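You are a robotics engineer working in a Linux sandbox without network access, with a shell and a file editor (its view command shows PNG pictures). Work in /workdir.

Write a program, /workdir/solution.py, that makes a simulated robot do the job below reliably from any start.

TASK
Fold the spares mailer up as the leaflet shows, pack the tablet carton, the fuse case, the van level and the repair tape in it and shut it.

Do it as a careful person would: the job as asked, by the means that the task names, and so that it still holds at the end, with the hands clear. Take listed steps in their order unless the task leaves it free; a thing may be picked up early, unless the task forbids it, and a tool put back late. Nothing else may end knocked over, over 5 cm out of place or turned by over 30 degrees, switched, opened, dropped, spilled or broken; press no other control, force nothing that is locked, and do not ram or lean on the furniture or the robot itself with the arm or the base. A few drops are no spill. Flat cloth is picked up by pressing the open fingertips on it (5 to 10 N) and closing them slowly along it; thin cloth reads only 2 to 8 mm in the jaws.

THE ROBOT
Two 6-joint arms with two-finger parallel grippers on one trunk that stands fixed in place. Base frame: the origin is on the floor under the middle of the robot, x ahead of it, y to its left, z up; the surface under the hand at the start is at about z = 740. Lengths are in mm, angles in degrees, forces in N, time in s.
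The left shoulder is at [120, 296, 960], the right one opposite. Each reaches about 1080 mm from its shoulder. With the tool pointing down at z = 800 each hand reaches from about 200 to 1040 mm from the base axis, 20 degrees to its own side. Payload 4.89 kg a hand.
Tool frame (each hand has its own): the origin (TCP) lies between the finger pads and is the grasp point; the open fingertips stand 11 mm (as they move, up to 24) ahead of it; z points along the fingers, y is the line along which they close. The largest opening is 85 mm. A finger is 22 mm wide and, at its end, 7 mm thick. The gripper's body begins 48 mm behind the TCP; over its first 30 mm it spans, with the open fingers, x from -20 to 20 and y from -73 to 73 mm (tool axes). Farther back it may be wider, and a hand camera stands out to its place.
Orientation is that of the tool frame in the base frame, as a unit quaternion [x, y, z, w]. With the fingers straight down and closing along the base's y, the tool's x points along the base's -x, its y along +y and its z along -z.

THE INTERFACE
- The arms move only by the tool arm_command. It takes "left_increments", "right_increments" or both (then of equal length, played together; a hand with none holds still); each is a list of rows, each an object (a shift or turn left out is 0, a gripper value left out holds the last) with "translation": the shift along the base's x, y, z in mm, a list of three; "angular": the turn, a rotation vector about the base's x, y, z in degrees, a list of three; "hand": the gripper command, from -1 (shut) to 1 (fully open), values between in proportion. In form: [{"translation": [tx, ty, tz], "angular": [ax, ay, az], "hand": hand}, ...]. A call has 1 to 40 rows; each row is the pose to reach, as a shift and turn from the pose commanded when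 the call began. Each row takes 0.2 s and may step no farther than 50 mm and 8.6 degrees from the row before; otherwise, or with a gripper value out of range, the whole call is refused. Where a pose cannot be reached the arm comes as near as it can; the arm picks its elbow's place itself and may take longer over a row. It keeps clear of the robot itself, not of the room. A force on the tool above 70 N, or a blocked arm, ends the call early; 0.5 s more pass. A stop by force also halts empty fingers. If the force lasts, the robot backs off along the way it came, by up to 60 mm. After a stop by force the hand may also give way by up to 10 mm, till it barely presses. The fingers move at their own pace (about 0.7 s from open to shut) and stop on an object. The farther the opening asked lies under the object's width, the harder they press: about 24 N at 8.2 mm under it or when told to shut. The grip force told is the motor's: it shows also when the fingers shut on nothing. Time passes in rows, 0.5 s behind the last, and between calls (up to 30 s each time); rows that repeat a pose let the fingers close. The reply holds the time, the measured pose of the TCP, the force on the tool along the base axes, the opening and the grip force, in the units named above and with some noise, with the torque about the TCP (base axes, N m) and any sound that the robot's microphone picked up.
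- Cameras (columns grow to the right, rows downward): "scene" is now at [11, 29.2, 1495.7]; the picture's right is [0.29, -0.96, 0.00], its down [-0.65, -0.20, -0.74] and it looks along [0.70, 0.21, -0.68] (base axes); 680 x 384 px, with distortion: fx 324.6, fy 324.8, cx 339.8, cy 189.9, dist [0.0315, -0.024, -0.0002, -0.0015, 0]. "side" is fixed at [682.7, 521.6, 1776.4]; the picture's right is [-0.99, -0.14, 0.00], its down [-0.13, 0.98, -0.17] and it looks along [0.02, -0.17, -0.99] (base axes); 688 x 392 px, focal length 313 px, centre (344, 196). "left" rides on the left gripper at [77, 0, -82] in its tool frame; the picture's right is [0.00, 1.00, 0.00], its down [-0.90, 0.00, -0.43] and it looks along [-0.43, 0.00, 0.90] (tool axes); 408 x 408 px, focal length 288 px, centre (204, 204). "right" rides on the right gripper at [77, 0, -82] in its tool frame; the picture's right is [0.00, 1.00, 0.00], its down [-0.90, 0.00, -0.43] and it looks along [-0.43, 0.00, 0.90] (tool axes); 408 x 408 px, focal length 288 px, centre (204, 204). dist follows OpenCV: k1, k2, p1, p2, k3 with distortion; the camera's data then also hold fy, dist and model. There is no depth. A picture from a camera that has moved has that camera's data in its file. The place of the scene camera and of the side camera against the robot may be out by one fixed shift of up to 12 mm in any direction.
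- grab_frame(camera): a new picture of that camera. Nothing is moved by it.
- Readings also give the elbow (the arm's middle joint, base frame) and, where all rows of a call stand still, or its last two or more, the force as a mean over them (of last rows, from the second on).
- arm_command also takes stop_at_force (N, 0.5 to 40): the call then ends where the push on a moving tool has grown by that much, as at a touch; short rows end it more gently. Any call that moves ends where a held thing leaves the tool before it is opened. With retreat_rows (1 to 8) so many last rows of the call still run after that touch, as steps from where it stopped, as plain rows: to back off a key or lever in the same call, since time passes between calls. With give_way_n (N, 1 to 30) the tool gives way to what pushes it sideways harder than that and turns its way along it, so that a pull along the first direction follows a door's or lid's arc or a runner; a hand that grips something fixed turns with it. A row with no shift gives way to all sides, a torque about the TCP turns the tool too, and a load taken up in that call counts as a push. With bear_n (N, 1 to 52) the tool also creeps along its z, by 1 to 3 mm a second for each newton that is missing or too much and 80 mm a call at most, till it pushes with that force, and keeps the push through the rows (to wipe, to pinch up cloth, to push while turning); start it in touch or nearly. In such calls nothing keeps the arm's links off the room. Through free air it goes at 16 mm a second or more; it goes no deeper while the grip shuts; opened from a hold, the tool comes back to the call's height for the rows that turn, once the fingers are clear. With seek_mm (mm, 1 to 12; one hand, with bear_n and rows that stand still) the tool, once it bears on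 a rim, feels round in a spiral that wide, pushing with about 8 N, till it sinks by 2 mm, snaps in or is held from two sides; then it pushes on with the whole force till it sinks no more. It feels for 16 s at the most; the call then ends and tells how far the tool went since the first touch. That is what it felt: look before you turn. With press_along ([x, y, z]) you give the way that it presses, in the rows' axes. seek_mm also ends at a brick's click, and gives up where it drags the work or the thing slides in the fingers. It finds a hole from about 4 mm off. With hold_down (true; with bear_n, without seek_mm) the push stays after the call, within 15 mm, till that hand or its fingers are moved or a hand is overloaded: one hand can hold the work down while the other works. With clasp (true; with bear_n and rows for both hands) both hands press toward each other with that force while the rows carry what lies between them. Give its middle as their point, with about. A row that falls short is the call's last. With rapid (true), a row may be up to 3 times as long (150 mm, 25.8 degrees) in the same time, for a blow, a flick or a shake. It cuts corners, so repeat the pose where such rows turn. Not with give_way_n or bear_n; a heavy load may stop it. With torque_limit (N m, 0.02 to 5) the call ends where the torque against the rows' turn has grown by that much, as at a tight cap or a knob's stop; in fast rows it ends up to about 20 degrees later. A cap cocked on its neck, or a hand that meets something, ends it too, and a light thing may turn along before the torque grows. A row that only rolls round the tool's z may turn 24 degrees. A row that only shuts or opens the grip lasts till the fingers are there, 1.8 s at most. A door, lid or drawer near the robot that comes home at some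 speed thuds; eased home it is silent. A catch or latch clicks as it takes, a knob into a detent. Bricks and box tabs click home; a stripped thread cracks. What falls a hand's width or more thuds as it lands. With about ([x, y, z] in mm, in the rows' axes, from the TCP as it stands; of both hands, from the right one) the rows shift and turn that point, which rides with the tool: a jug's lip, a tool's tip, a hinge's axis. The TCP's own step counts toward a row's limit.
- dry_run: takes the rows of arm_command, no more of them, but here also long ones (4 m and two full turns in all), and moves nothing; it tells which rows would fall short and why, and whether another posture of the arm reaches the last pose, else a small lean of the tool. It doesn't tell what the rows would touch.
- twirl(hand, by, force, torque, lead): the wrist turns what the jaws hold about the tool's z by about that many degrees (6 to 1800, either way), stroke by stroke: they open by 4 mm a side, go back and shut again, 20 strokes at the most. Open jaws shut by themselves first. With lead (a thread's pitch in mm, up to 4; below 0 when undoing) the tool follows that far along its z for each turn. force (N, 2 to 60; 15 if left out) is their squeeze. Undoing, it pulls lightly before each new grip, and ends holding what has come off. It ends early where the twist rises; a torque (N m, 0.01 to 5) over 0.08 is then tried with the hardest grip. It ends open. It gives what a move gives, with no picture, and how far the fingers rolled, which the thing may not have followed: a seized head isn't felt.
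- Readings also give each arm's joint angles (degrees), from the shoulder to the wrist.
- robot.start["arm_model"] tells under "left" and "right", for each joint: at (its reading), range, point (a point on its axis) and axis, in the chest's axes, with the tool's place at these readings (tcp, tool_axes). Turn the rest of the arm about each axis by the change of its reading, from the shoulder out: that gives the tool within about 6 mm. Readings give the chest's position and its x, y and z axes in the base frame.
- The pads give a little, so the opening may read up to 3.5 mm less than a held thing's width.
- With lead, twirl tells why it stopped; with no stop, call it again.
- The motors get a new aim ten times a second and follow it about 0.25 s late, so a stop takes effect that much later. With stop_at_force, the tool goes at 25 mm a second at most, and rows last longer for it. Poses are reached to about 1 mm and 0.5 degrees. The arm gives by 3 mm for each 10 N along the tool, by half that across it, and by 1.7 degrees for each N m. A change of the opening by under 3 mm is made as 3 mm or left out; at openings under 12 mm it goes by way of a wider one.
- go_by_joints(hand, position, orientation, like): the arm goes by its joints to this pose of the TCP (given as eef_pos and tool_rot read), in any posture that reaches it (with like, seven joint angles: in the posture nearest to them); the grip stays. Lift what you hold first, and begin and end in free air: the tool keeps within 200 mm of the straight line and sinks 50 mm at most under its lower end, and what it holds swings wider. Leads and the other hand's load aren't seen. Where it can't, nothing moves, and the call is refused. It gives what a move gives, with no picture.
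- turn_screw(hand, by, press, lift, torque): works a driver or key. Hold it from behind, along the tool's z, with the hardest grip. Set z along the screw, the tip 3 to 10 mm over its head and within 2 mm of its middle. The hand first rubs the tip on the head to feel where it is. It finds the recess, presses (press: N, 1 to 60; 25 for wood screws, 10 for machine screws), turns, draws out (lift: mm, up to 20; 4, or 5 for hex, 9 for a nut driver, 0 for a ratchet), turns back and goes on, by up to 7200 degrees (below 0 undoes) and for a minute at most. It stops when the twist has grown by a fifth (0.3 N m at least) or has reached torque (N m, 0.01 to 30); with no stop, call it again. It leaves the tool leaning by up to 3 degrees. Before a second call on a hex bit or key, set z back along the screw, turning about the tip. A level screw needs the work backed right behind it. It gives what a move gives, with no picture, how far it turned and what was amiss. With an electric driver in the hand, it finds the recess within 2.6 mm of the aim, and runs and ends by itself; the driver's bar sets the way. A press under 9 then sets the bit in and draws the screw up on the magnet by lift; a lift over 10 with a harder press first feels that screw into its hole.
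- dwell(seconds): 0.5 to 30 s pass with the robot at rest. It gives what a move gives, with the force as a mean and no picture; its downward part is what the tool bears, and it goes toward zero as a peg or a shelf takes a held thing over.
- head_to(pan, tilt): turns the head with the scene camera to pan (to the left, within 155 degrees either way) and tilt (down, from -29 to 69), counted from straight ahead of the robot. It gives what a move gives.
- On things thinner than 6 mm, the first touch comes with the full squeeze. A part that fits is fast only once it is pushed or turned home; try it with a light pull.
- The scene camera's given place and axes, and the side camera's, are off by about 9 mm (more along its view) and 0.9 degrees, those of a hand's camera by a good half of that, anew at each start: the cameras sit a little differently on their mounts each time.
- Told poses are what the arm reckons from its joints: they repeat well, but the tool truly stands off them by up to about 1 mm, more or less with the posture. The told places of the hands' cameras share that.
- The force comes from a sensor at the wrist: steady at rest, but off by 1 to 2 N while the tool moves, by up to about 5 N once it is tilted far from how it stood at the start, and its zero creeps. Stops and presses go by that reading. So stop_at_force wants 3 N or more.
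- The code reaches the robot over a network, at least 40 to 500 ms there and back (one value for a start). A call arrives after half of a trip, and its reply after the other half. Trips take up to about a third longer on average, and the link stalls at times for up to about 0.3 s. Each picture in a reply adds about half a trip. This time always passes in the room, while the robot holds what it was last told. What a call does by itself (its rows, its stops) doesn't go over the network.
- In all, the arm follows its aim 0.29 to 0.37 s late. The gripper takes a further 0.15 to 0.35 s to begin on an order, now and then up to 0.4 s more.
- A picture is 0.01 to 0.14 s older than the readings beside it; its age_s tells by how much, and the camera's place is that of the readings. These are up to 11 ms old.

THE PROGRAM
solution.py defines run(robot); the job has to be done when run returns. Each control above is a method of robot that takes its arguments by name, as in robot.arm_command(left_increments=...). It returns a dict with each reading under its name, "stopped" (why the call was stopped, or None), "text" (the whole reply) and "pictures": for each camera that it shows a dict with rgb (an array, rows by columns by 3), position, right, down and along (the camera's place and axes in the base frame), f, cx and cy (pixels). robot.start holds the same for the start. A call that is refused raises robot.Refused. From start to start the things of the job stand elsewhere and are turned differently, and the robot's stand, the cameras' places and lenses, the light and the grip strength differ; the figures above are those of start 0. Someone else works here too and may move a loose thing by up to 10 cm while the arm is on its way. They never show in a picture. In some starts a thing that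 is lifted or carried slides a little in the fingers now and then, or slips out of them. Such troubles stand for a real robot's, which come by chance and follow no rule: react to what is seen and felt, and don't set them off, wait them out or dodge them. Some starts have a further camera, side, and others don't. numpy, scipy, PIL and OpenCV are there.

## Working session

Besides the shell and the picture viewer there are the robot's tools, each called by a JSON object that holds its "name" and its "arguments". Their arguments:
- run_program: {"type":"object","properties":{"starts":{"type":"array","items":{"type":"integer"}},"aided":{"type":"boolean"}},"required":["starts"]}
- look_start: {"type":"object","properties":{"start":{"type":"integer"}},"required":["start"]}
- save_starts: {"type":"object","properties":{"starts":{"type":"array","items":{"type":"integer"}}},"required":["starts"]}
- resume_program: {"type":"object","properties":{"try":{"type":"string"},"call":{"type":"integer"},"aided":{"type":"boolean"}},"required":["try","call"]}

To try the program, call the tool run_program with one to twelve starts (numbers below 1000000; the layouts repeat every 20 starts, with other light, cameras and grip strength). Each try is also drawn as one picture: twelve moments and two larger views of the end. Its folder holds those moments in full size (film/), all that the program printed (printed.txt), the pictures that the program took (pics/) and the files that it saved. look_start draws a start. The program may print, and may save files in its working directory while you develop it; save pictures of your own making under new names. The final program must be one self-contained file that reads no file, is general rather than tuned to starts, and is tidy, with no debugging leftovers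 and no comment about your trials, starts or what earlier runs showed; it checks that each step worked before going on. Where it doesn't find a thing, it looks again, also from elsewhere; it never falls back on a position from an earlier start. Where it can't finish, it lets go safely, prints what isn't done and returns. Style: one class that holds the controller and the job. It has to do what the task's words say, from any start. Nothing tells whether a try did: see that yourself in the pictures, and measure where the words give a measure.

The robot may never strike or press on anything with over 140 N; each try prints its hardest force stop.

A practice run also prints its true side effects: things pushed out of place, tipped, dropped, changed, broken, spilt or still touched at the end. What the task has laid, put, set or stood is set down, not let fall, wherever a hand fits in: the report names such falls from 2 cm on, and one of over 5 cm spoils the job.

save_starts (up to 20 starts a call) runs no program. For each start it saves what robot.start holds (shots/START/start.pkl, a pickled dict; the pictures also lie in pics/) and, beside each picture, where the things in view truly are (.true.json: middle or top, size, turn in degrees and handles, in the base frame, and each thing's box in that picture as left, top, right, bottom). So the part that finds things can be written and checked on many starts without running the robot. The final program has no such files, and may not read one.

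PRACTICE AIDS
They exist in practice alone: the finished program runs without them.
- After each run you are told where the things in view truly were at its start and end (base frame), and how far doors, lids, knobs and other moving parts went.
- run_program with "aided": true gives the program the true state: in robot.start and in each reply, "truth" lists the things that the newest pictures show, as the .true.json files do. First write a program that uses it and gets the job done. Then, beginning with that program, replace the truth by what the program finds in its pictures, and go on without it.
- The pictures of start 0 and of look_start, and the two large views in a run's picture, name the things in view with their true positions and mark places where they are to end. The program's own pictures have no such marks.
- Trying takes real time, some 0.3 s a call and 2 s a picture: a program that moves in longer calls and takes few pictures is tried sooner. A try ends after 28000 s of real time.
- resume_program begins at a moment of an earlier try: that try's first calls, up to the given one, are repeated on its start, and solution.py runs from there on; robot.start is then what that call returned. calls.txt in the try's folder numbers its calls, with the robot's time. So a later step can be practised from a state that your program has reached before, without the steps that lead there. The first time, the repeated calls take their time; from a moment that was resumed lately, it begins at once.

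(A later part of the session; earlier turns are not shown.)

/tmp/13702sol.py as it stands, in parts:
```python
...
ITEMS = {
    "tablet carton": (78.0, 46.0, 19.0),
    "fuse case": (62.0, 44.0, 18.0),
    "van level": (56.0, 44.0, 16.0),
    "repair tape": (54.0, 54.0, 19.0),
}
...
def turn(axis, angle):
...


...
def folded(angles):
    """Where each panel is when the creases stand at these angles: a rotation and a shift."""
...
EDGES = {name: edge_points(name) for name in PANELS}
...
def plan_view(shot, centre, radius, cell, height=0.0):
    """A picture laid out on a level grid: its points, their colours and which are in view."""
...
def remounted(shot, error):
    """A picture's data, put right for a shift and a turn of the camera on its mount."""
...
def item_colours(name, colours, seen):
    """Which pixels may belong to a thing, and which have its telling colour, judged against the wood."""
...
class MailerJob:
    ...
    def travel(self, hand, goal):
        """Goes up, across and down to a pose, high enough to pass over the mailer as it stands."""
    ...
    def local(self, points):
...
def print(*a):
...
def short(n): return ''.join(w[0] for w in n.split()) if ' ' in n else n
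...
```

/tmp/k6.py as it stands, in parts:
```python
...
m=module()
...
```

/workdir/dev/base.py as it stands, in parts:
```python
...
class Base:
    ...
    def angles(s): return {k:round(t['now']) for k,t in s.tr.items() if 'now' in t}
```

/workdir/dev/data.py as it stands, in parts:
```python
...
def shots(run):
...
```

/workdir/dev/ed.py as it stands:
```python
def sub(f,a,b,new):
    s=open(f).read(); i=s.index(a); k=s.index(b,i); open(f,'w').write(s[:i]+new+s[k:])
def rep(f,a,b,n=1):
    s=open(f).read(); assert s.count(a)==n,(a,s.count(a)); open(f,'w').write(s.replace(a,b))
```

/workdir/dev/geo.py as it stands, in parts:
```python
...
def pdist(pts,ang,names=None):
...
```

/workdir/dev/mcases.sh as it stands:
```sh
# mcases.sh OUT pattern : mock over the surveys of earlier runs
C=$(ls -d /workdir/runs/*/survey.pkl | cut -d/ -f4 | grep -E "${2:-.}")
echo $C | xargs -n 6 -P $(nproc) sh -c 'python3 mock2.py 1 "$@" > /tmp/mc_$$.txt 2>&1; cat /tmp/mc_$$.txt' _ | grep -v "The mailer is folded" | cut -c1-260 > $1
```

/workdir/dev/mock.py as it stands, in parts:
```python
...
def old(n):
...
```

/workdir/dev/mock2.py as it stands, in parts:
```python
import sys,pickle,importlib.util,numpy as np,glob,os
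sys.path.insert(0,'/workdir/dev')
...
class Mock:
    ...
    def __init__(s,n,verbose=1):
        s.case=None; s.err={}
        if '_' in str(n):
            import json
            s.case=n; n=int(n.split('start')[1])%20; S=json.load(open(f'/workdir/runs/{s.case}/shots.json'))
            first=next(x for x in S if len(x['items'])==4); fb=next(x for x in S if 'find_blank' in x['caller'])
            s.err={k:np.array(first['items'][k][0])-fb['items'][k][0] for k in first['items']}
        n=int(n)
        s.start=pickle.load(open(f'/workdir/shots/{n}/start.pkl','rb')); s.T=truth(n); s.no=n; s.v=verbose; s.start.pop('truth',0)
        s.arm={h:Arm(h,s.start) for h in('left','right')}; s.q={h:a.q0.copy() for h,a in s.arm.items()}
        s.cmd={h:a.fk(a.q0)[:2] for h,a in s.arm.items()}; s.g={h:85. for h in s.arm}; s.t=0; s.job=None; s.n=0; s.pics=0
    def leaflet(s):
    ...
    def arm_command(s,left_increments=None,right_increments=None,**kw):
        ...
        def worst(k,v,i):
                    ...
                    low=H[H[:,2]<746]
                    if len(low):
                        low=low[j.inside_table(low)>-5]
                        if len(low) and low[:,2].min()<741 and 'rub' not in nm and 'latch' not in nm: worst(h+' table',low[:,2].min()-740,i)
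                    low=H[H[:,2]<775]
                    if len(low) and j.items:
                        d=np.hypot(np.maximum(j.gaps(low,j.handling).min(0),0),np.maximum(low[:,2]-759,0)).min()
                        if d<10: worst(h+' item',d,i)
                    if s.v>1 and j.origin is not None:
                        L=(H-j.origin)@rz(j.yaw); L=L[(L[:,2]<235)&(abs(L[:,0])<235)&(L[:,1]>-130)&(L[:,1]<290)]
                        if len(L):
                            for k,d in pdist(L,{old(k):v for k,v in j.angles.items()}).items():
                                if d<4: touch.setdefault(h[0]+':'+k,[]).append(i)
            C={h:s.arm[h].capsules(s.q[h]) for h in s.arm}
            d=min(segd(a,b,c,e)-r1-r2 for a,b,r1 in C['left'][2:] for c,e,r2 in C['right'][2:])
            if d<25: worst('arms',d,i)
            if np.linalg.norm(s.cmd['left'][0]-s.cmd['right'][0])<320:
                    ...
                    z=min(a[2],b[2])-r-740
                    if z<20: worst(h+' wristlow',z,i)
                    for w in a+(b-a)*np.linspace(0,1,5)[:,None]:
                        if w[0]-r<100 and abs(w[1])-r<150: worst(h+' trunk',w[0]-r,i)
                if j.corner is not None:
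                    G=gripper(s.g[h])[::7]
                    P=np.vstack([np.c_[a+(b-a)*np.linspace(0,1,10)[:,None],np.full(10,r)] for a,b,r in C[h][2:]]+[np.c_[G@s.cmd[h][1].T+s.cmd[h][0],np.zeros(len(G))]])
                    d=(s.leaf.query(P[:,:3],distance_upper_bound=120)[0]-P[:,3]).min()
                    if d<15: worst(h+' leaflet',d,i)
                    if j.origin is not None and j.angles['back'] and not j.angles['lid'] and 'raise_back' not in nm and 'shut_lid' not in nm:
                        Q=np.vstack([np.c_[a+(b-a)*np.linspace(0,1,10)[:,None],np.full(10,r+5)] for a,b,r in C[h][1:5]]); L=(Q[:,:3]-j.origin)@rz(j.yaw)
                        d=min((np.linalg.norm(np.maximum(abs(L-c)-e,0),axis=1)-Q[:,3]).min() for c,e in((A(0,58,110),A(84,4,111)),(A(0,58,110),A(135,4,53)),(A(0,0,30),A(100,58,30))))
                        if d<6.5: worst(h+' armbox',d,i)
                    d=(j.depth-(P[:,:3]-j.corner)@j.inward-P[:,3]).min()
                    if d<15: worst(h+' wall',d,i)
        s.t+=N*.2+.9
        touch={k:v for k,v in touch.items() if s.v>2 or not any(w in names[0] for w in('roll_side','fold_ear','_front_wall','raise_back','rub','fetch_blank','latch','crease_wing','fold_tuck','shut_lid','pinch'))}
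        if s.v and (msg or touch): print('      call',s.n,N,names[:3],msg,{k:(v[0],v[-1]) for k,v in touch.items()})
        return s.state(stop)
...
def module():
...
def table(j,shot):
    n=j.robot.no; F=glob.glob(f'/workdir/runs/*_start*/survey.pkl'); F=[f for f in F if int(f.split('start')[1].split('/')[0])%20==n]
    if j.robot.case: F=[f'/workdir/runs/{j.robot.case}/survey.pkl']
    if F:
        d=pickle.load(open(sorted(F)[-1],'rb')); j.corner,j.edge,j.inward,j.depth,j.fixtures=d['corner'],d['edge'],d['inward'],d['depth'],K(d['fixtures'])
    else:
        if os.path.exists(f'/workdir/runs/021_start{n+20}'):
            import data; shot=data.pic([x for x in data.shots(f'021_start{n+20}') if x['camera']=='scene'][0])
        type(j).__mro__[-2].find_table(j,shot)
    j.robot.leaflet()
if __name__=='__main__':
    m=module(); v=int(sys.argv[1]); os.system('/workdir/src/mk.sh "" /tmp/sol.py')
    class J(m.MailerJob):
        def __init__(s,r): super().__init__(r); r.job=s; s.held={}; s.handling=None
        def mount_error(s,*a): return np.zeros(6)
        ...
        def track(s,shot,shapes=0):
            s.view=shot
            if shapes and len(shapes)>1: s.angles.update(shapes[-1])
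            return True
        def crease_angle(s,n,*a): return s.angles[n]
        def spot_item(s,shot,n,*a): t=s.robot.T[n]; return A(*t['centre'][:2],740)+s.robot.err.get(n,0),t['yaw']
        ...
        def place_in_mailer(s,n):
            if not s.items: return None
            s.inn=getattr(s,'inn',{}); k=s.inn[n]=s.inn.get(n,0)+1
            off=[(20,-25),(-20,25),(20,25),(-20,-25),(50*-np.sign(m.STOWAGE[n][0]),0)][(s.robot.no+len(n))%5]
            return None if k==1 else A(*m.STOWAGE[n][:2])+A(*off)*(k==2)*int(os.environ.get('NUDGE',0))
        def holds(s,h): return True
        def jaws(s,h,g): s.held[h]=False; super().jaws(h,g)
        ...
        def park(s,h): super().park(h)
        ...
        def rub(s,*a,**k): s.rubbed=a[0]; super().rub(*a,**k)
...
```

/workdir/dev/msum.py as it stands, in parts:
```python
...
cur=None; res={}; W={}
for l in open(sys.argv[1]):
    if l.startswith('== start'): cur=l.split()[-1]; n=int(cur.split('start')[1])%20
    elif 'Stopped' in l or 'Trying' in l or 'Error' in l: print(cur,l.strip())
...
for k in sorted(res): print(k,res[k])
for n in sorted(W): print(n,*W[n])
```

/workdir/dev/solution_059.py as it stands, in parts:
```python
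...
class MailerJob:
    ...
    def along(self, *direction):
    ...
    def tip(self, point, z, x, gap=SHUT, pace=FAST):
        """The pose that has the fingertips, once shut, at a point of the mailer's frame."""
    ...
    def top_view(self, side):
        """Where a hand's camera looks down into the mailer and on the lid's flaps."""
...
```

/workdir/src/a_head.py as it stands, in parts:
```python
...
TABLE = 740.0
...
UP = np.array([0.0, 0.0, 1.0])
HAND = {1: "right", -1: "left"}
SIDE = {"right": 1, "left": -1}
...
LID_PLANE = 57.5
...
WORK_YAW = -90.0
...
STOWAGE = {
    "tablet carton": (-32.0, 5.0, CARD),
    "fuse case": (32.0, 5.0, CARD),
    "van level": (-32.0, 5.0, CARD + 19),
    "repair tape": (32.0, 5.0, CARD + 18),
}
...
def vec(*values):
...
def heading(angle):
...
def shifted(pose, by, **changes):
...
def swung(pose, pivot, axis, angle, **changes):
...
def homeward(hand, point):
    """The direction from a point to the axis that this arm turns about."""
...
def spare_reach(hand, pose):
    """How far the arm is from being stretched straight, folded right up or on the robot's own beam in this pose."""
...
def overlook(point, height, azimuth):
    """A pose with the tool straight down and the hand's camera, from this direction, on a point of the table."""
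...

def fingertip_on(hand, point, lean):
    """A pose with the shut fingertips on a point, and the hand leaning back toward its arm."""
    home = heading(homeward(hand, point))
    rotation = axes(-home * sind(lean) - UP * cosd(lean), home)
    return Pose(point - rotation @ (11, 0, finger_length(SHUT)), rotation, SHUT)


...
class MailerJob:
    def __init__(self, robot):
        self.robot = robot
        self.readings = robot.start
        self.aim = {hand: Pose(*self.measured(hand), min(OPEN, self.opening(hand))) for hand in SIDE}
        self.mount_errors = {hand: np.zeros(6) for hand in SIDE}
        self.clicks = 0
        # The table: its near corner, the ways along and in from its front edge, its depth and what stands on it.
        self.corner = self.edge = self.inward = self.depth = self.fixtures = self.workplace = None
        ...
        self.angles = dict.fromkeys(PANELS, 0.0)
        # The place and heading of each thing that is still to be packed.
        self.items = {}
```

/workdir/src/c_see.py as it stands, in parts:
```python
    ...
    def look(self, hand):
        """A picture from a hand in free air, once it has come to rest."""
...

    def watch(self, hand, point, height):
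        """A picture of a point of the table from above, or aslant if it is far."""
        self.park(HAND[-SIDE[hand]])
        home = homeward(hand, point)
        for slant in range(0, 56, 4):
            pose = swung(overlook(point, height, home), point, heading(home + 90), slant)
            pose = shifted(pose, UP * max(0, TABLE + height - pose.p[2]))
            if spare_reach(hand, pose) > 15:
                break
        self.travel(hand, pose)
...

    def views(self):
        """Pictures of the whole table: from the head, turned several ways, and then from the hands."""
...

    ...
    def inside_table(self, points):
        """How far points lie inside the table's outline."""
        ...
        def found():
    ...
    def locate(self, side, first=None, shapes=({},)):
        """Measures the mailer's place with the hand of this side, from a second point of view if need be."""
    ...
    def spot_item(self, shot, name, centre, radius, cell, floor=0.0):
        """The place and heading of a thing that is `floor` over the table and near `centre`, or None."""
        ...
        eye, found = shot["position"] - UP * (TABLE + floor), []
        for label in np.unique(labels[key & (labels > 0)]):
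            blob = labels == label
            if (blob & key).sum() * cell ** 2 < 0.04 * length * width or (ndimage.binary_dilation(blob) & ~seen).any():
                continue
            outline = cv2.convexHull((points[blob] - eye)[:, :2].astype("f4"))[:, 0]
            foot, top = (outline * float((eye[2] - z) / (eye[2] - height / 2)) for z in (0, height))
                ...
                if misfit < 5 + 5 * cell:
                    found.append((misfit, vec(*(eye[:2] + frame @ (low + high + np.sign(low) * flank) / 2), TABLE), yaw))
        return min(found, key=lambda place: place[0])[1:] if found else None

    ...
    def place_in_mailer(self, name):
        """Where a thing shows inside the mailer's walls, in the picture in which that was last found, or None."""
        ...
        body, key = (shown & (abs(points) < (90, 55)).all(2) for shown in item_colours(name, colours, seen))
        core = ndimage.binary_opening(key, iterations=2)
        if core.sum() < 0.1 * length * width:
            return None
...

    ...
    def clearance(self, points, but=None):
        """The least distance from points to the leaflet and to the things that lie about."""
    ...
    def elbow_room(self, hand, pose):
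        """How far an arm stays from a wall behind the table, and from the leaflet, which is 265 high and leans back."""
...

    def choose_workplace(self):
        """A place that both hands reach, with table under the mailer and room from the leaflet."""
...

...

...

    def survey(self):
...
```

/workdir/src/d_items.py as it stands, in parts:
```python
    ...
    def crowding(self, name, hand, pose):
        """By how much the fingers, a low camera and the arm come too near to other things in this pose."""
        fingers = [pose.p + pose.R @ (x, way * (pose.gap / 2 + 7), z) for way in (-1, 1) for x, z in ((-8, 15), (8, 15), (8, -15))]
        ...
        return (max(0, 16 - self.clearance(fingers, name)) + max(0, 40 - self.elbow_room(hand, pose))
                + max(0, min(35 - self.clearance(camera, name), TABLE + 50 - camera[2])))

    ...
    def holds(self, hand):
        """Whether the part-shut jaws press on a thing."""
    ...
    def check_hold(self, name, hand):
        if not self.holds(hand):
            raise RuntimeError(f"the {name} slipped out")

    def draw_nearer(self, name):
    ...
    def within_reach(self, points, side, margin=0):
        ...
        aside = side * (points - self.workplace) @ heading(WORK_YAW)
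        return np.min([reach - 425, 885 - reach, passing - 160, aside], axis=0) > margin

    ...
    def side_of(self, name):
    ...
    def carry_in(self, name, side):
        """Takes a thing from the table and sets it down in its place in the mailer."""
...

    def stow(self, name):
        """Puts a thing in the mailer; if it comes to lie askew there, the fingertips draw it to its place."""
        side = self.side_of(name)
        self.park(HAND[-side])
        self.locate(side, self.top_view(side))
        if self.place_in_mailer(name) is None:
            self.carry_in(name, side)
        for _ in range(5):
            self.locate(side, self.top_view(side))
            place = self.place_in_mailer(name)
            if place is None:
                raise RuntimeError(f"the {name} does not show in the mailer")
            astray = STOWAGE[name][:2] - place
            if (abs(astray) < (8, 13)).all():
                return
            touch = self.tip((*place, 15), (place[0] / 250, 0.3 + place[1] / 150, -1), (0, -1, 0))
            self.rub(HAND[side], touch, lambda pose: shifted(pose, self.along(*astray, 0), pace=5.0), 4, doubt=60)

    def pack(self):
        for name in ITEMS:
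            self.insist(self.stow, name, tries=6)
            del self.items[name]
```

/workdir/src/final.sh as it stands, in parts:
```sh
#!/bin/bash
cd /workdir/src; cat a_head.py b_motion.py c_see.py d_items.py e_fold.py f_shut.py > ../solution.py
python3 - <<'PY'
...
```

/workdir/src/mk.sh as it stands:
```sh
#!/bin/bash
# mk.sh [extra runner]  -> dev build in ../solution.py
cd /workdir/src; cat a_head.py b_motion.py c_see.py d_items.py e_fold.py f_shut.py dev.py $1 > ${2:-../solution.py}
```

```bash
cd /workdir/src; cp -r /workdir/src /workdir/dev/src_bak_061; PYTHONPATH=../dev python3 - <<'E'
from ed import *
rep('a_head.py','''def fingertip_on(hand, point, lean):''','''def vantage(hand, point, height):
    """A pose with this hand's camera on a point of the table: from above, or aslant if the point is far."""
    home = homeward(hand, point)
    for slant in range(0, 56, 4):
        pose = swung(overlook(point, height, home), point, heading(home + 90), slant)
        pose = shifted(pose, UP * max(0, TABLE + height - pose.p[2]))
        if spare_reach(hand, pose) > 15:
            break
    return pose


def fingertip_on(hand, point, lean):''',1)
s=open('c_see.py').read()
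a=s.index('    def watch('); b=s.index('    def views(')
s=s[:a]+'''    def watch(self, hand, point, height):
        """A picture of a point of the table, from higher up if the leaflet or the mailer's lid is in the way."""
        self.park(HAND[-SIDE[hand]])
        poses = [vantage(hand, point, height + rise) for rise in (0, 50, 100)]
        self.travel(hand, max(poses, key=lambda pose: min(20, self.elbow_room(hand, pose), self.card_room(pose)) // 10))
        return self.look(hand)

'''+s[b:]
open('c_see.py','w').write(s)
rep('c_see.py','''    def choose_workplace(self):''','''    def card_room(self, pose):
        """How far a hand that comes down to a pose stays from the tray, the lid and its wings, once these stand."""
        if not self.angles["back"]:
            return np.inf
        outline = [(0, way * (pose.gap / 2 + 7), 10) for way in (-1, 1)]
        outline += [(x, y, z) for x, y in ((0, -80), (0, -40), (0, 40), (0, 80), (-40, 0), (50, 0)) for z in (-45, -100, -150)]
        points = self.local(pose.p + np.array([*outline, (95, 0, -90), (95, 0, -150)]) @ pose.R.T)
        return min(np.linalg.norm(np.maximum(0, abs(points - (0, y, 0)) - half), axis=1).min()
                   for y, half in ((0, (100, 58, 60)), (LID_PLANE, (135, 2, 165)), (LID_PLANE, (87, 2, 225))))

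    def choose_workplace(self):''',1)
rep('d_items.py','''        """By how much the fingers, a low camera and the arm come too near to other things in this pose."""''','''        """By how much the fingers, a low camera, the hand and the arm come too near to other things in this pose."""''',1)
rep('d_items.py','''                + max(0, min(35 - self.clearance(camera, name), TABLE + 50 - camera[2])))''','''                + max(0, 32 - self.card_room(pose)) + max(0, min(35 - self.clearance(camera, name), TABLE + 50 - camera[2])))''',1)
rep('d_items.py','''        return np.min([reach - 425, 885 - reach, passing - 160, aside], axis=0) > margin''','''        from_wing = np.linalg.norm(out - lid - side * 135 * heading(WORK_YAW)[:2], axis=-1)
        return np.min([reach - 425, 885 - reach, passing - 160, from_wing - 125, aside], axis=0) > margin''',1)
E
cat > /tmp/t.py <<'E'
import json,glob,numpy as np,sys,cv2
sys.path.insert(0,'/workdir/dev')
import mock2,data; m=mock2.module()
from scipy import ndimage
import inspect; print(inspect.getsource(data))
E
python3 /tmp/t.py
```

```text
import json,glob,numpy as np
from common import load
def shots(run):
    S=json.load(open(f'/workdir/runs/{run}/shots.json')); F=sorted(glob.glob(f'/workdir/runs/{run}/pics/*.png')); F=[f for f in F if '/000_' not in f][-len(S):]
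    for s,f in zip(S,F): s['file']=f; assert f.endswith(s['camera']+'.png')
    return S
import importlib.util,pickle,os,time
def module():
    os.system('/workdir/dev/mk.sh /dev/null /tmp/sol.py')
    sp=importlib.util.spec_from_file_location('solution','/tmp/sol.py'); m=importlib.util.module_from_spec(sp); sp.loader.exec_module(m); m.MOCK=True; return m
def job(m):
    class R: start=pickle.load(open('/workdir/shots/0/start.pkl','rb'))
    return m.MailerJob(R)
def pic(s):
    p=load(s['file'])
    for k in('position','right','down','along'): p[k]=np.array(p[k],float)
    return p
R21=[f'021_start{n}' for n in (20,21,23,24,26,29,32,34,38,39)]
np.set_printoptions(suppress=True,precision=1,linewidth=200)
```

```bash
cd /workdir/dev; cat > /tmp/t.py <<'E'
import json,glob,numpy as np,sys,cv2,os
sys.path.insert(0,'/workdir/dev')
import mock2,data; m=mock2.module()
from scipy import ndimage
tiles=[]
for d in sorted(glob.glob('/workdir/runs/06[01]_start*')):
    run=os.path.basename(d); S=data.shots(run); out=[]
    V=[s for s in S if s['caller'][:3]==['look','locate','stow'] and 'tablet carton' in s['items']][:2]
    for s in V:
        j=data.job(m); j.origin=np.array(s['origin']); j.yaw=s['yaw']; j.angles=s['angles']; j.mount_errors={h:np.array(v) for h,v in s['mounts'].items()}
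        shot=m.remounted(data.pic(s),j.mount_errors[s['camera']]); j.track(shot)
        points,colours,seen=m.plan_view(j.view,j.origin,150,1.0,22); P=j.local(points)[...,:2]
        body,key=(x&(abs(P)<(90,55)).all(2) for x in m.item_colours('tablet carton',colours,seen))
        out.append((int(ndimage.binary_opening(body,iterations=2).sum()),int(ndimage.binary_opening(key,iterations=2).sum())))
    print(run,out)
    if run[-3:] in('237','239','240','241'): tiles.append(shot['rgb'])
cv2.imwrite('/tmp/up.png',np.hstack(tiles)[...,::-1])
E
python3 /tmp/t.py
```

```text
060_start224 [(0, 0), (4080, 1188)]
060_start225 [(0, 0), (4133, 1300)]
060_start226 [(0, 0), (4441, 1445)]
060_start227 [(0, 0), (3994, 1462)]
060_start228 [(0, 0), (4012, 1240)]
060_start229 [(0, 0), (4227, 1492)]
060_start230 [(0, 0), (4004, 1400)]
060_start231 [(0, 0), (3966, 1403)]
060_start232 [(0, 0), (3852, 1429)]
060_start233 [(0, 0), (4002, 1401)]
060_start234 [(0, 0), (4208, 1414)]
060_start235 [(0, 0), (3950, 1330)]
061_start236 [(0, 0), (4152, 1316)]
061_start237 [(0, 0), (0, 0)]
061_start238 [(0, 0), (3848, 1453)]
061_start239 [(0, 0), (3729, 0)]
061_start240 [(0, 0), (3986, 0)]
061_start241 [(0, 0), (0, 0)]
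061_start242 [(0, 0), (3815, 1354)]
061_start243 [(0, 0), (4113, 1379)]
061_start244 [(0, 0), (3729, 1092)]
061_start245 [(0, 0), (4002, 1262)]
061_start246 [(0, 0), (4036, 1484)]
061_start249 [(0, 0), (4191, 1463)]
```

View /tmp/up.png

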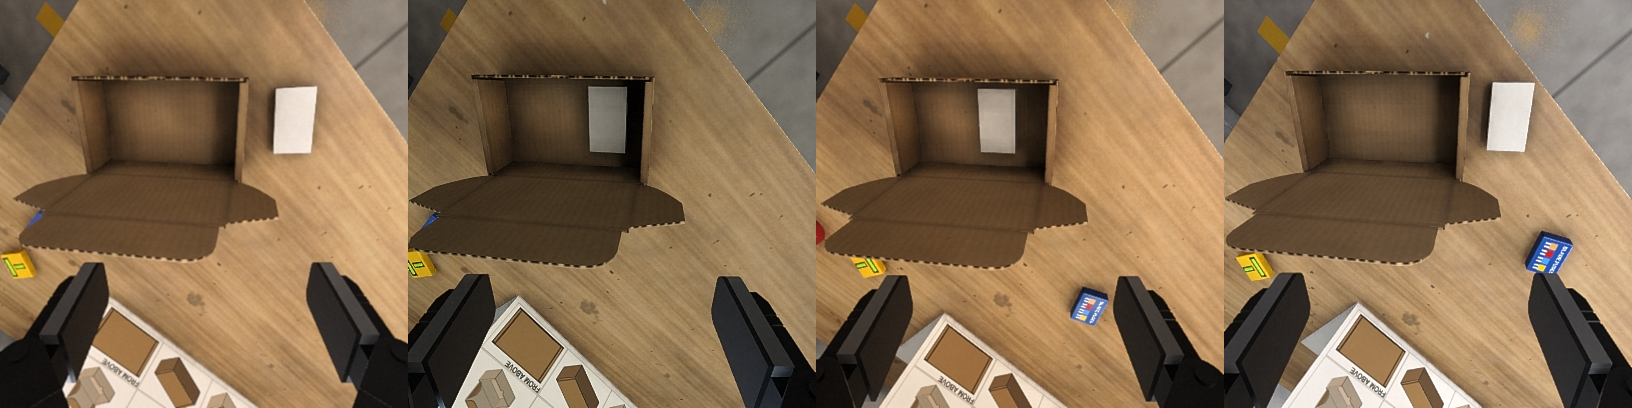

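```bash
cd /workdir/src; PYTHONPATH=../dev python3 - <<'E'
from ed import *
rep('a_head.py','''        # The place and heading of each thing that is still to be packed.
        self.items = {}
''','''        # The place and heading of each thing that is still to be packed, and which may have fallen on their faces.
        self.items = {}
        self.dropped = set()
''',1)
rep('c_see.py','''            if (blob & key).sum() * cell ** 2 < 0.04 * length * width or (ndimage.binary_dilation(blob) & ~seen).any():
                continue
''','''            plain = (blob & key).sum() * cell ** 2 < 0.04 * length * width
            if (plain and name not in self.dropped) or (ndimage.binary_dilation(blob) & ~seen).any():
                continue
''',1)
rep('c_see.py','''        for label in np.unique(labels[key & (labels > 0)]):''','''        for label in np.flatnonzero(np.bincount(labels.ravel())[1:] * cell ** 2 > 0.2 * length * width) + 1:''',1)
rep('c_see.py','''                    found.append((misfit, vec(*(eye[:2] + frame @ (low + high + np.sign(low) * flank) / 2), TABLE), yaw))
''','''                    middle = eye[:2] + frame @ (low + high + np.sign(low) * flank) / 2
                    found.append(((plain, misfit), vec(*middle, TABLE), yaw))
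''',1)
rep('c_see.py','''        core = ndimage.binary_opening(key, iterations=2)''','''        core = ndimage.binary_opening(body if name in self.dropped else key, iterations=2)''',1)
rep('d_items.py','''        if not self.holds(hand):
            raise RuntimeError(f"the {name} slipped out")''','''        if not self.holds(hand):
            self.dropped.add(name)
            raise RuntimeError(f"the {name} slipped out")''',1)
s=open('d_items.py').read()
a=s.index('    def stow('); b=s.index('    def pack(')
s=s[:a]+'''    def stow(self, name):
        """Puts a thing in the mailer; if it comes to lie astray there, the fingertips draw it toward its place."""
        side = self.side_of(name)
        self.park(HAND[-side])
        self.locate(side, self.top_view(side))
        if self.place_in_mailer(name) is None:
            self.carry_in(name, side)
        before = np.inf
        while True:
            self.locate(side, self.top_view(side))
            place = self.place_in_mailer(name)
            if place is None:
                raise RuntimeError(f"the {name} does not show in the mailer")
            astray = STOWAGE[name][:2] - place
            if (abs(astray) < (10, 17)).all() or np.linalg.norm(astray) > before - 3:
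                return
            before = np.linalg.norm(astray)
            touch = self.tip((*place, 15), (place[0] / 250, 0.3 + place[1] / 150, -1), (0, -1, 0))
            self.rub(HAND[side], touch, lambda pose: shifted(pose, self.along(*astray, 0), pace=5.0), 4, doubt=60)

'''+s[b:]
open('d_items.py','w').write(s)
E
cat > /tmp/t.py <<'E'
import json,glob,numpy as np,sys,cv2,os,importlib.util
sys.path.insert(0,'/workdir/dev')
import mock2,data; m=mock2.module()
sp=importlib.util.spec_from_file_location('old','/workdir/dev/solution_059.py'); o=importlib.util.module_from_spec(sp); sp.loader.exec_module(o)
diff=0;n=0;bad=0
for d in sorted(glob.glob('/workdir/runs/06[01]_start*'))[int(sys.argv[1])::2]:
    run=os.path.basename(d); S=data.shots(run)
    for s in S:
        c=s['caller']
        if 'search_items' in c or 'look_at_item' in c or 'pick' in c:
            if 'note' in c or s['table'][0] is None: continue
            js=[]
            for M in (o,m,m):
                j=data.job(M); j.corner,j.edge,j.inward=[np.array(x) for x in s['table'][:3]]; j.depth=s['table'][3]; j.workplace=np.array(s['table'][4]); js.append(j)
            js[2].dropped=set(m.ITEMS)
            shot=data.pic(s)
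            if s['camera']!='scene': shot=m.remounted(shot,np.array(s['mounts'][s['camera']]))
            for name in m.ITEMS:
                if 'search_items' in c: args=(js[0].workplace+m.vec(220,120,0),600,2.0)
                elif name in s['items'] and name in s['truth'] and np.linalg.norm(np.array(s['truth'][name]['centre'][:2])-shot['position'][:2])<260: args=(np.array(s['items'][name][0]),130,.8)
                else: continue
                if 'search_items' in c and s['n']>30 and (name!='tablet carton' or s['n']>330 ): continue
                R=[j.spot_item(shot,name,*args) for j in js]; n+=1
                f=lambda r:None if r is None else tuple(r[0][:2].round(1))
                t=s['alltruth'].get(name)
                if f(R[0])!=f(R[1]): print('DIFF',run,s['n'],name,f(R[0]),f(R[1]))
                if f(R[2])!=f(R[1]): print('dropped',run,s['n'],s['camera'],name,f(R[1]),f(R[2]),t and (t['centre'],t['tilt']))
print(n)
E
(python3 /tmp/t.py 0 > /tmp/a.txt 2>&1 &  python3 /tmp/t.py 1 > /tmp/b.txt 2>&1; wait); cat /tmp/a.txt /tmp/b.txt | cut -c1-200 | head -80
```

```text
dropped 061_start240 280 scene tablet carton None (np.float64(489.7), np.float64(90.7)) ([490.0, 73.0, 752.0], 180)
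dropped 061_start240 282 scene tablet carton None (np.float64(488.8), np.float64(86.7)) ([490.0, 73.0, 752.0], 180)
dropped 061_start240 284 scene tablet carton None (np.float64(489.8), np.float64(92.7)) ([490.0, 73.0, 752.0], 180)
dropped 061_start240 287 right tablet carton None (np.float64(493.3), np.float64(75.8)) ([490.0, 73.0, 752.0], 180)
dropped 061_start240 297 left tablet carton None (np.float64(493.6), np.float64(71.2)) ([490.0, 73.0, 752.0], 180)
dropped 061_start240 315 scene tablet carton None (np.float64(489.7), np.float64(90.7)) ([490.0, 73.0, 752.0], 180)
dropped 061_start240 317 scene tablet carton None (np.float64(488.8), np.float64(86.7)) ([490.0, 73.0, 752.0], 180)
dropped 061_start240 319 scene tablet carton None (np.float64(489.8), np.float64(92.7)) ([490.0, 73.0, 752.0], 180)
dropped 061_start240 322 right tablet carton None (np.float64(492.6), np.float64(76.7)) ([490.0, 73.0, 752.0], 180)
494
dropped 061_start237 264 scene tablet carton None (np.float64(496.0), np.float64(200.7)) ([486.0, 139.0, 823.0], 0)
dropped 061_start237 266 scene tablet carton None (np.float64(488.5), np.float64(196.6)) ([486.0, 139.0, 823.0], 0)
dropped 061_start237 268 scene tablet carton None (np.float64(500.0), np.float64(205.4)) ([486.0, 139.0, 823.0], 0)
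dropped 061_start237 281 left tablet carton None (np.float64(486.3), np.float64(192.8)) ([486.0, 139.0, 823.0], 0)
dropped 061_start237 299 scene tablet carton None (np.float64(496.2), np.float64(201.0)) ([486.0, 139.0, 823.0], 0)
dropped 061_start237 301 scene tablet carton None (np.float64(488.6), np.float64(196.6)) ([486.0, 139.0, 823.0], 0)
dropped 061_start237 303 scene tablet carton None (np.float64(500.1), np.float64(205.4)) ([486.0, 139.0, 823.0], 0)
dropped 061_start237 316 left tablet carton None (np.float64(486.2), np.float64(193.4)) ([486.0, 139.0, 823.0], 0)
dropped 061_start239 263 scene tablet carton None (np.float64(485.8), np.float64(137.6)) ([478.0, 105.0, 752.0], 180)
dropped 061_start239 267 scene tablet carton None (np.float64(496.7), np.float64(137.2)) ([478.0, 105.0, 752.0], 180)
dropped 061_start239 280 left tablet carton None (np.float64(482.7), np.float64(104.6)) ([478.0, 105.0, 752.0], 180)
dropped 061_start239 298 scene tablet carton None (np.float64(486.8), np.float64(135.6)) ([478.0, 105.0, 752.0], 180)
dropped 061_start239 302 scene tablet carton None (np.float64(496.7), np.float64(137.2)) ([478.0, 105.0, 752.0], 180)
dropped 061_start239 315 left tablet carton None (np.float64(482.7), np.float64(104.6)) ([478.0, 105.0, 752.0], 180)
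dropped 061_start241 255 scene tablet carton None (np.float64(437.4), np.float64(214.6)) ([439.0, 199.0, 749.0], 180)
dropped 061_start241 257 scene tablet carton None (np.float64(429.5), np.float64(213.1)) ([439.0, 199.0, 749.0], 180)
dropped 061_start241 259 scene tablet carton None (np.float64(443.4), np.float64(218.1)) ([439.0, 199.0, 749.0], 180)
dropped 061_start241 272 left tablet carton None (np.float64(440.3), np.float64(198.6)) ([439.0, 199.0, 749.0], 180)
dropped 061_start241 290 scene tablet carton None (np.float64(437.4), np.float64(214.6)) ([439.0, 199.0, 749.0], 180)
dropped 061_start241 292 scene tablet carton None (np.float64(429.5), np.float64(213.1)) ([439.0, 199.0, 749.0], 180)
dropped 061_start241 294 scene tablet carton None (np.float64(443.4), np.float64(218.1)) ([439.0, 199.0, 749.0], 180)
dropped 061_start241 307 left tablet carton None (np.float64(440.3), np.float64(198.6)) ([439.0, 199.0, 749.0], 180)
dropped 061_start241 325 scene tablet carton None (np.float64(437.4), np.float64(216.6)) ([439.0, 199.0, 749.0], 180)
dropped 061_start241 327 scene tablet carton None (np.float64(431.5), np.float64(213.1)) ([439.0, 199.0, 749.0], 180)
dropped 061_start241 329 scene tablet carton None (np.float64(443.4), np.float64(218.1)) ([439.0, 199.0, 749.0], 180)
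533
```

```bash
cd /workdir/dev; cat > /tmp/t.py <<'E'
import json,glob,numpy as np,sys,cv2,os
sys.path.insert(0,'/workdir/dev')
import mock2,data; m=mock2.module()
from scipy import ndimage
for d in sorted(glob.glob('/workdir/runs/06[01]_start*')+glob.glob('/workdir/runs/052_start*')):
    run=os.path.basename(d); S=data.shots(run); out={}
    for k,s in enumerate(S):
        c=s['caller']
        if c[:3]==['look','locate','stow']: names=list(s['items'])[1:]
        elif 'measure_lid' in c and k>len(S)-4 and run[:3]!='061' and run!='052_start200': names=list(m.ITEMS)
        else: continue
        j=data.job(m); j.origin=np.array(s['origin']); j.yaw=s['yaw']
        shot=m.remounted(data.pic(s),np.array(s['mounts'][s['camera']]))
        for n in names:
            points,colours,seen=m.plan_view(shot,j.origin,150,1.0,m.STOWAGE[n][2]+m.ITEMS[n][2]); P=j.local(points)[...,:2]
            body,key=(x&(abs(P)<(90,55)).all(2) for x in m.item_colours(n,colours,seen))
            a=[int(ndimage.binary_opening(x,iterations=2).sum()) for x in(body,key)]; kk=m.short(n)+('L' if 'measure_lid' in c else ''); out[kk]=max(out.get(kk,[0,0]),a)
    print(run,{k:v for k,v in out.items() if v[0]})
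E
python3 /tmp/t.py
```

```text
052_start200 {'vl': [54, 37], 'rt': [92, 68]}
052_start201 {'vl': [57, 37], 'rt': [90, 76]}
052_start202 {'vl': [34, 21], 'rt': [90, 73]}
052_start203 {'vl': [60, 44], 'rt': [91, 76], 'fcL': [126, 83], 'rtL': [128, 13]}
052_start204 {'vl': [41, 30], 'rt': [97, 71]}
052_start205 {'vl': [54, 38], 'rt': [91, 69], 'tc': [4048, 1392]}
052_start206 {'vl': [52, 37], 'rt': [86, 67]}
052_start207 {'vl': [49, 44], 'rt': [91, 68], 'fcL': [61, 0], 'rtL': [63, 0]}
052_start208 {'vl': [49, 36], 'rt': [90, 69]}
052_start209 {'vl': [57, 34], 'rt': [94, 67], 'fcL': [96, 65], 'rtL': [113, 0]}
052_start210 {'vl': [45, 40], 'rt': [87, 67]}
052_start211 {'vl': [46, 31], 'rt': [93, 71]}
060_start224 {'vl': [37, 30], 'rt': [101, 79]}
060_start225 {'vl': [45, 41], 'rt': [92, 70], 'tc': [4132, 1299]}
060_start226 {'vl': [57, 38], 'rt': [92, 68]}
060_start227 {'vl': [52, 44], 'rt': [90, 68]}
060_start228 {'vl': [44, 34], 'rt': [92, 68]}
060_start229 {'vl': [38, 23], 'rt': [87, 77]}
060_start230 {'vl': [52, 41], 'rt': [95, 71]}
060_start231 {'vl': [52, 37], 'rt': [89, 74]}
060_start232 {'vl': [59, 38], 'rt': [95, 70]}
060_start233 {'vl': [57, 37], 'rt': [90, 73]}
060_start234 {'vl': [52, 30], 'rt': [97, 69]}
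060_start235 {'vl': [46, 37], 'rt': [92, 68]}
061_start236 {}
061_start237 {}
061_start238 {'vl': [70, 52], 'rt': [109, 80]}
061_start239 {}
061_start240 {}
061_start241 {}
061_start242 {'vl': [49, 37], 'rt': [90, 68]}
061_start243 {}
061_start244 {'fc': [42, 0], 'vl': [36, 21], 'rt': [92, 65]}
061_start245 {'vl': [60, 41], 'rt': [97, 72]}
061_start246 {}
061_start249 {}
```

```bash
cd /workdir/dev; cat > /tmp/t.py <<'E'
import json,glob,numpy as np,sys,cv2,os
sys.path.insert(0,'/workdir/dev')
import mock2,data; m=mock2.module()
from scipy import ndimage
out={}
for d in sorted(glob.glob('/workdir/runs/060_start*')+glob.glob('/workdir/runs/052_start*')):
    run=os.path.basename(d); S=data.shots(run); last={}
    for s in S:
        if s['caller'][:3]==['look','locate','stow']: last[min(s['items'],key=list(m.ITEMS).index)]=s
    for n,s in last.items():
        j=data.job(m); j.origin=np.array(s['origin']); j.yaw=s['yaw']
        shot=m.remounted(data.pic(s),np.array(s['mounts'][s['camera']]))
        points,colours,seen=m.plan_view(shot,j.origin,150,1.0,m.STOWAGE[n][2]+m.ITEMS[n][2]); P=j.local(points)[...,:2]
        body,key=(x&(abs(P)<(90,55)).all(2) for x in m.item_colours(n,colours,seen))
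        out.setdefault(n,[]).append([ndimage.binary_opening(x,iterations=2).sum()/m.ITEMS[n][0]/m.ITEMS[n][1] for x in(body,key)])
for n,v in out.items(): print(n,len(v),(100*np.min(v,0)).round(),(100*np.max(v,0)).round())
E
python3 /tmp/t.py
```

```text
tablet carton 24 [106.  33.] [123.  41.]
fuse case 24 [93. 77.] [109.  94.]
van level 24 [92. 62.] [114. 106.]
repair tape 24 [69. 62.] [77. 68.]
```

```bash
cd /workdir/src; sed -i 's/if core.sum() < 0.1 \* length \* width:/if core.sum() < 0.15 * length * width:/' c_see.py; cd ../dev; python3 - <<'E'
s=open('mock2.py').read()
s=s.replace("""        s.case=None; s.err={}
""","""        s.case=None; s.err={}; s.rng=None
        if ':' in str(n): n,seed=n.split(':'); s.rng=np.random.default_rng([int(seed),sum(map(ord,n))])
""")
s=s.replace("""    j.robot.leaflet()
""","""    j.robot.leaflet(); j.true_wall=j.depth+j.corner@j.inward
    if j.robot.rng:
        g=j.robot.rng; j.depth+=g.normal(0,12); j.corner=j.corner+j.inward*g.normal(0,6); j.fixtures=K(j.fixtures.data+g.normal(0,5,2))
""")
s=s.replace("d=(j.depth-(P[:,:3]-j.corner)@j.inward-P[:,3]).min()\n                    if d<15:","d=(j.true_wall-P[:,:3]@j.inward-P[:,3]).min()\n                    if d<5:")
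s=s.replace("if d<15: worst(h+' leaflet',d,i)","if d<5: worst(h+' leaflet',d,i)")
s=s.replace("""                    if s.v>1 and j.origin is not None:""","""                    if j.origin is not None and j.angles['front'] and ('set_aside' in nm or 'stow' in nm) and 'rub' not in nm:
                        L=(H[::3]-j.origin)@rz(j.yaw); L=L[(L[:,2]<235)&(abs(L[:,0])<235)&(L[:,1]>-130)&(L[:,1]<290)]
                        if len(L):
                            d=min(pdist(L,{old(k):v for k,v in j.angles.items()}).values())
                            if d<3: worst(h+' card',d,i)
                    if s.v>1 and j.origin is not None:""")
s=s.replace("""            return True
        def place_in""","""            g=s.robot.rng
            if g and sys._getframe(1).f_code.co_name=='pick' and g.random()<.22 and s.moves<2:
                for _ in range(30):
                    c=s.items[n][0]+m.heading(g.uniform(0,360))*g.uniform(40,100); y=s.items[n][1]+g.uniform(-25,25)
                    card=s.origin+np.vstack([m.EDGES[k][0]@R.T+p for k,(R,p) in m.folded(s.angles).items()])@m.turn(m.UP,s.yaw).T
                    if s.clearance(c,n)>50 and s.inside_table(c)[0]>50 and np.linalg.norm((card-c)[:,:2],axis=1).min()>55 and cv2.pointPolygonTest(cv2.convexHull(card[:,:2].astype('f4')),tuple(c[:2]),False)<0:
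                        s.items[n]=(c,y); s.moves+=1; out.append(f'MOVE {m.short(n)}{c[:2].astype(int)}'); break
            return True
        def fold_left_side(s):
            super().fold_left_side()
            if s.robot.rng: s.origin=s.origin+A(*s.robot.rng.uniform(-10,8,2),0)
        def place_in""")
s=s.replace("s.held={}; s.handling=None","s.held={}; s.handling=None; s.moves=0").replace("import sys,pickle,","import cv2,sys,pickle,")
s=s.replace("""s.inn=getattr(s,'inn',{}); k=s.inn[n]=s.inn.get(n,0)+1""","""s.inn=getattr(s,'inn',{})
            if n not in s.inn: return None
            k=s.inn[n]=s.inn[n]+1""")
s=s.replace("""        def holds(s,h): return True""","""        def carry_in(s,n,side): super().carry_in(n,side); s.inn[n]=1
        def holds(s,h): return True""")
open('mock2.py','w').write(s)
open('mcases.sh','w').write('''# mcases.sh OUT pattern [seeds] : mock over the surveys of earlier runs
C=$(ls -d /workdir/runs/*/survey.pkl | cut -d/ -f4 | grep -E "${2:-.}")
[ -n "$3" ] && C=$(for c in $C; do for k in $3; do echo $c:$k; done; done)
echo $C | xargs -n 6 -P $(nproc) sh -c 'python3 mock2.py 1 "$@" > /tmp/mc_$$.txt 2>&1; cat /tmp/mc_$$.txt' _ | grep -v "The mailer is folded" | cut -c1-400 > $1
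''')
s=open('msum.py').read()
s=s.replace("n=int(cur.split('start')[1])%20","n=int(cur.split('start')[1].split(':')[0])%20").replace("cur[:3]","cur[:3]+cur[-2:]*(':' in cur)").replace("for n in sorted(W): print","for n in sorted(W)*(len(sys.argv)>2): print")
open('msum.py','w').write(s)
E
time bash mcases.sh /tmp/after.txt; python3 msum.py /tmp/after.txt 1 | cut -c1-260
```

```text
(0, 'left card') {'025': (1.0, 'set_down'), '024': (1.0, 'set_down'), '032': (1.0, 'set_down'), '034': (1.0, 'set_down'), '052': (1.0, 'set_down')}
(1, 'left card') {'024': (1.0, 'set_down'), '034': (1.0, 'set_down'), '052': (1.0, 'set_down')}
(2, 'left card') {'025': (1.0, 'set_down'), '024': (1.0, 'set_down'), '032': (1.0, 'set_down'), '044': (1.0, 'set_down'), '052': (1.0, 'set_down')}
(3, 'left card') {'024': (1.0, 'set_down'), '031': (1.0, 'set_down'), '025': (1.0, 'set_down'), '028': (1.0, 'set_down'), '044': (1.0, 'set_down'), '052': (1.0, 'set_down')}
(3, 'right card') {'024': (0.9, 'haul'), '031': (1.7, 'set_down'), '025': (0.9, 'haul'), '028': (1.7, 'set_down'), '044': (0.9, 'haul'), '052': (1.0, 'haul')}
(4, 'left BODY') {'024': (9.7, 'haul'), '031': (12.7, 'haul'), '028': (12.7, 'haul'), '044': (9.7, 'haul'), '052': (6.7, 'haul')}
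(4, 'left card') {'052': (1.7, 'set_down'), '060': (1.0, 'set_down')}
(4, 'right card') {'024': (1.0, 'set_down'), '031': (1.0, 'set_down'), '028': (1.0, 'set_down'), '044': (1.0, 'set_down'), '052': (1.0, 'set_down'), '060': (1.7, 'set_down')}
(4, 'right leaflet') {'031': (4.7, 'fold_ear'), '028': (4.7, 'fold_ear')}
(4, 'right trunk') {'060': (99,)}
(5, 'left card') {'024': (1.0, 'set_down'), '034': (1.0, 'set_down'), '052': (1.0, 'set_down'), '060': (1.0, 'set_down')}
(6, 'left card') {'024': (-1.5, 'haul'), '031': (-1.4, 'haul'), '028': (-1.4, 'haul'), '044': (-1.3, 'haul'), '052': (-1.5, 'haul'), '060': (-1.5, 'haul')}
(6, 'right card') {'024': (1.0, 'set_down'), '031': (2.1, 'set_down'), '028': (2.1, 'set_down'), '044': (2.1, 'set_down'), '052': (2.1, 'set_down'), '060': (2.1, 'set_down')}
(7, 'left card') {'024': (1.0, 'set_down'), '034': (1.0, 'set_down'), '044': (1.0, 'set_down'), '052': (1.0, 'set_down'), '060': (1.0, 'set_down')}
(7, 'right card') {'024': (1.7, 'set_down'), '034': (1.7, 'set_down'), '044': (1.4, 'haul'), '052': (0.9, 'haul'), '060': (1.4, 'haul')}
(8, 'left card') {'024': (1.0, 'set_down'), '034': (1.0, 'set_down'), '052': (1.0, 'set_down'), '060': (1.0, 'set_down')}
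(9, 'left card') {'024': (-0.9, 'haul'), '025': (-1.2, 'haul'), '032': (-0.7, 'haul'), '060': (-0.7, 'haul')}
(9, 'left trunk') {'044': (88.7, 'set_down')}
(9, 'right card') {'024': (1.0, 'set_down'), '025': (1.0, 'set_down'), '032': (1.0, 'set_down'), '044': (1.0, 'set_down'), '052': (1.0, 'set_down'), '060': (1.0, 'set_down')}
(9, 'right item') {'024': (9.4, 'fold_ear'), '025': (8.4, 'fold_ear'), '052': (9.4, 'fold_ear')}
(10, 'left card') {'028': (1.0, 'set_down'), '032': (1.0, 'set_down'), '044': (1.0, 'set_down'), '052': (1.0, 'set_down'), '060': (1.0, 'set_down')}
(11, 'left card') {'034': (1.0, 'set_down'), '044': (1.0, 'set_down'), '052': (1.0, 'set_down'), '060': (1.0, 'set_down')}
(12, 'left card') {'032': (1.0, 'set_down'), '044': (1.0, 'set_down'), '060': (1.0, 'set_down')}
(13, 'left card') {'032': (1.0, 'set_down'), '044': (1.0, 'set_down'), '060': (1.0, 'set_down')}
(14, 'left card') {'028': (1.7, 'set_down'), '031': (1.7, 'set_down'), '032': (1.7, 'set_down'), '034': (1.7, 'set_down'), '044': (1.7, 'set_down'), '060': (1.7, 'set_down')}
(14, 'left limit2') {'028': (5.6, 'travel'), '031': (5.6, 'travel'), '032': (5.6, 'travel'), '034': (5.6, 'travel'), '044': (5.6, 'travel'), '060': (5.6, 'travel')}
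(14, 'right card') {'028': (1.0, 'set_down'), '031': (1.0, 'set_down'), '032': (0.2, 'haul'), '034': (1.0, 'set_down'), '044': (1.0, 'set_down'), '060': (1.0, 'set_down')}
(15, 'left card') {'034': (1.0, 'set_down'), '060': (1.0, 'set_down')}
(16, 'left card') {'034': (1.0, 'set_down')}
(16, 'right card') {'034': (1.0, 'haul')}
(17, 'left card') {'034': (1.0, 'set_down')}
(17, 'right card') {'034': (1.4, 'haul')}
(18, 'left card') {'034': (1.0, 'set_down')}
(19, 'left card') {'028': (1.0, 'set_down'), '032': (1.0, 'set_down'), '044': (1.0, 'set_down')}
(19, 'right card') {'028': (1.7, 'set_down'), '032': (1.7, 'set_down'), '044': (1.7, 'set_down')}
0 500,50/61/t741 510,30/70/t742 500,50/62/t741 490,80/60/t741 490,60/61/t741
1 480,30/38/t766 460,30/42/t766 480,10/32/t767
2 510,40/41/t795 500,40/45/t794 490,60/43/t796 510,30/41/t794 500,50/46/t794
3 500,50/58/t808 480,90/59/t808 500,50/58/t808 480,90/59/t808 500,50/58/t808 490,70/59/t805
4 440,100/34/t792 440,90/35/t783 440,90/35/t783 440,100/34/t785 440,110/38/t753 460,100/39/t789
5 480,90/65/t755 510,10/21/t753 500,50/36/t753 490,60/42/t755
6 520,90/54/t824 520,80/54/t826 520,80/54/t826 520,100/54/t826 520,90/54/t826 520,70/51/t824
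7 480,90/59/t789 490,50/58/t790 510,10/39/t786 500,30/58/t786 510,30/58/t786
8 500,50/84/t804 490,60/83/t789 500,60/80/t788 500,40/77/t789
9 520,90/36/t801 520,80/38/t802 520,100/44/t801 520,80/99/t834 520,90/36/t788 520,100/44/t802
10 510,20/60/t801 500,40/60/t801 500,40/60/t801 510,40/57/t801 490,50/60/t801
11 490,60/79/t766 500,50/42/t766 510,10/44/t766 500,50/71/t766
12 540,-50/45/t765 540,-50/45/t765 540,-60/43/t765
13 500,60/49/t767 490,60/59/t771 500,20/46/t766
14 500,70/53/t839 500,70/53/t839 510,60/53/t835 480,90/69/t837 520,70/58/t835 500,50/62/t835
15 490,80/102/t786 500,30/57/t772
16 490,70/59/t787
17 510,30/58/t784
18 500,30/78/t792
19 490,80/57/t785 480,30/51/t786 490,60/58/t787
real	5m41.732s
user	10m22.779s
sys	0m1.381s
```

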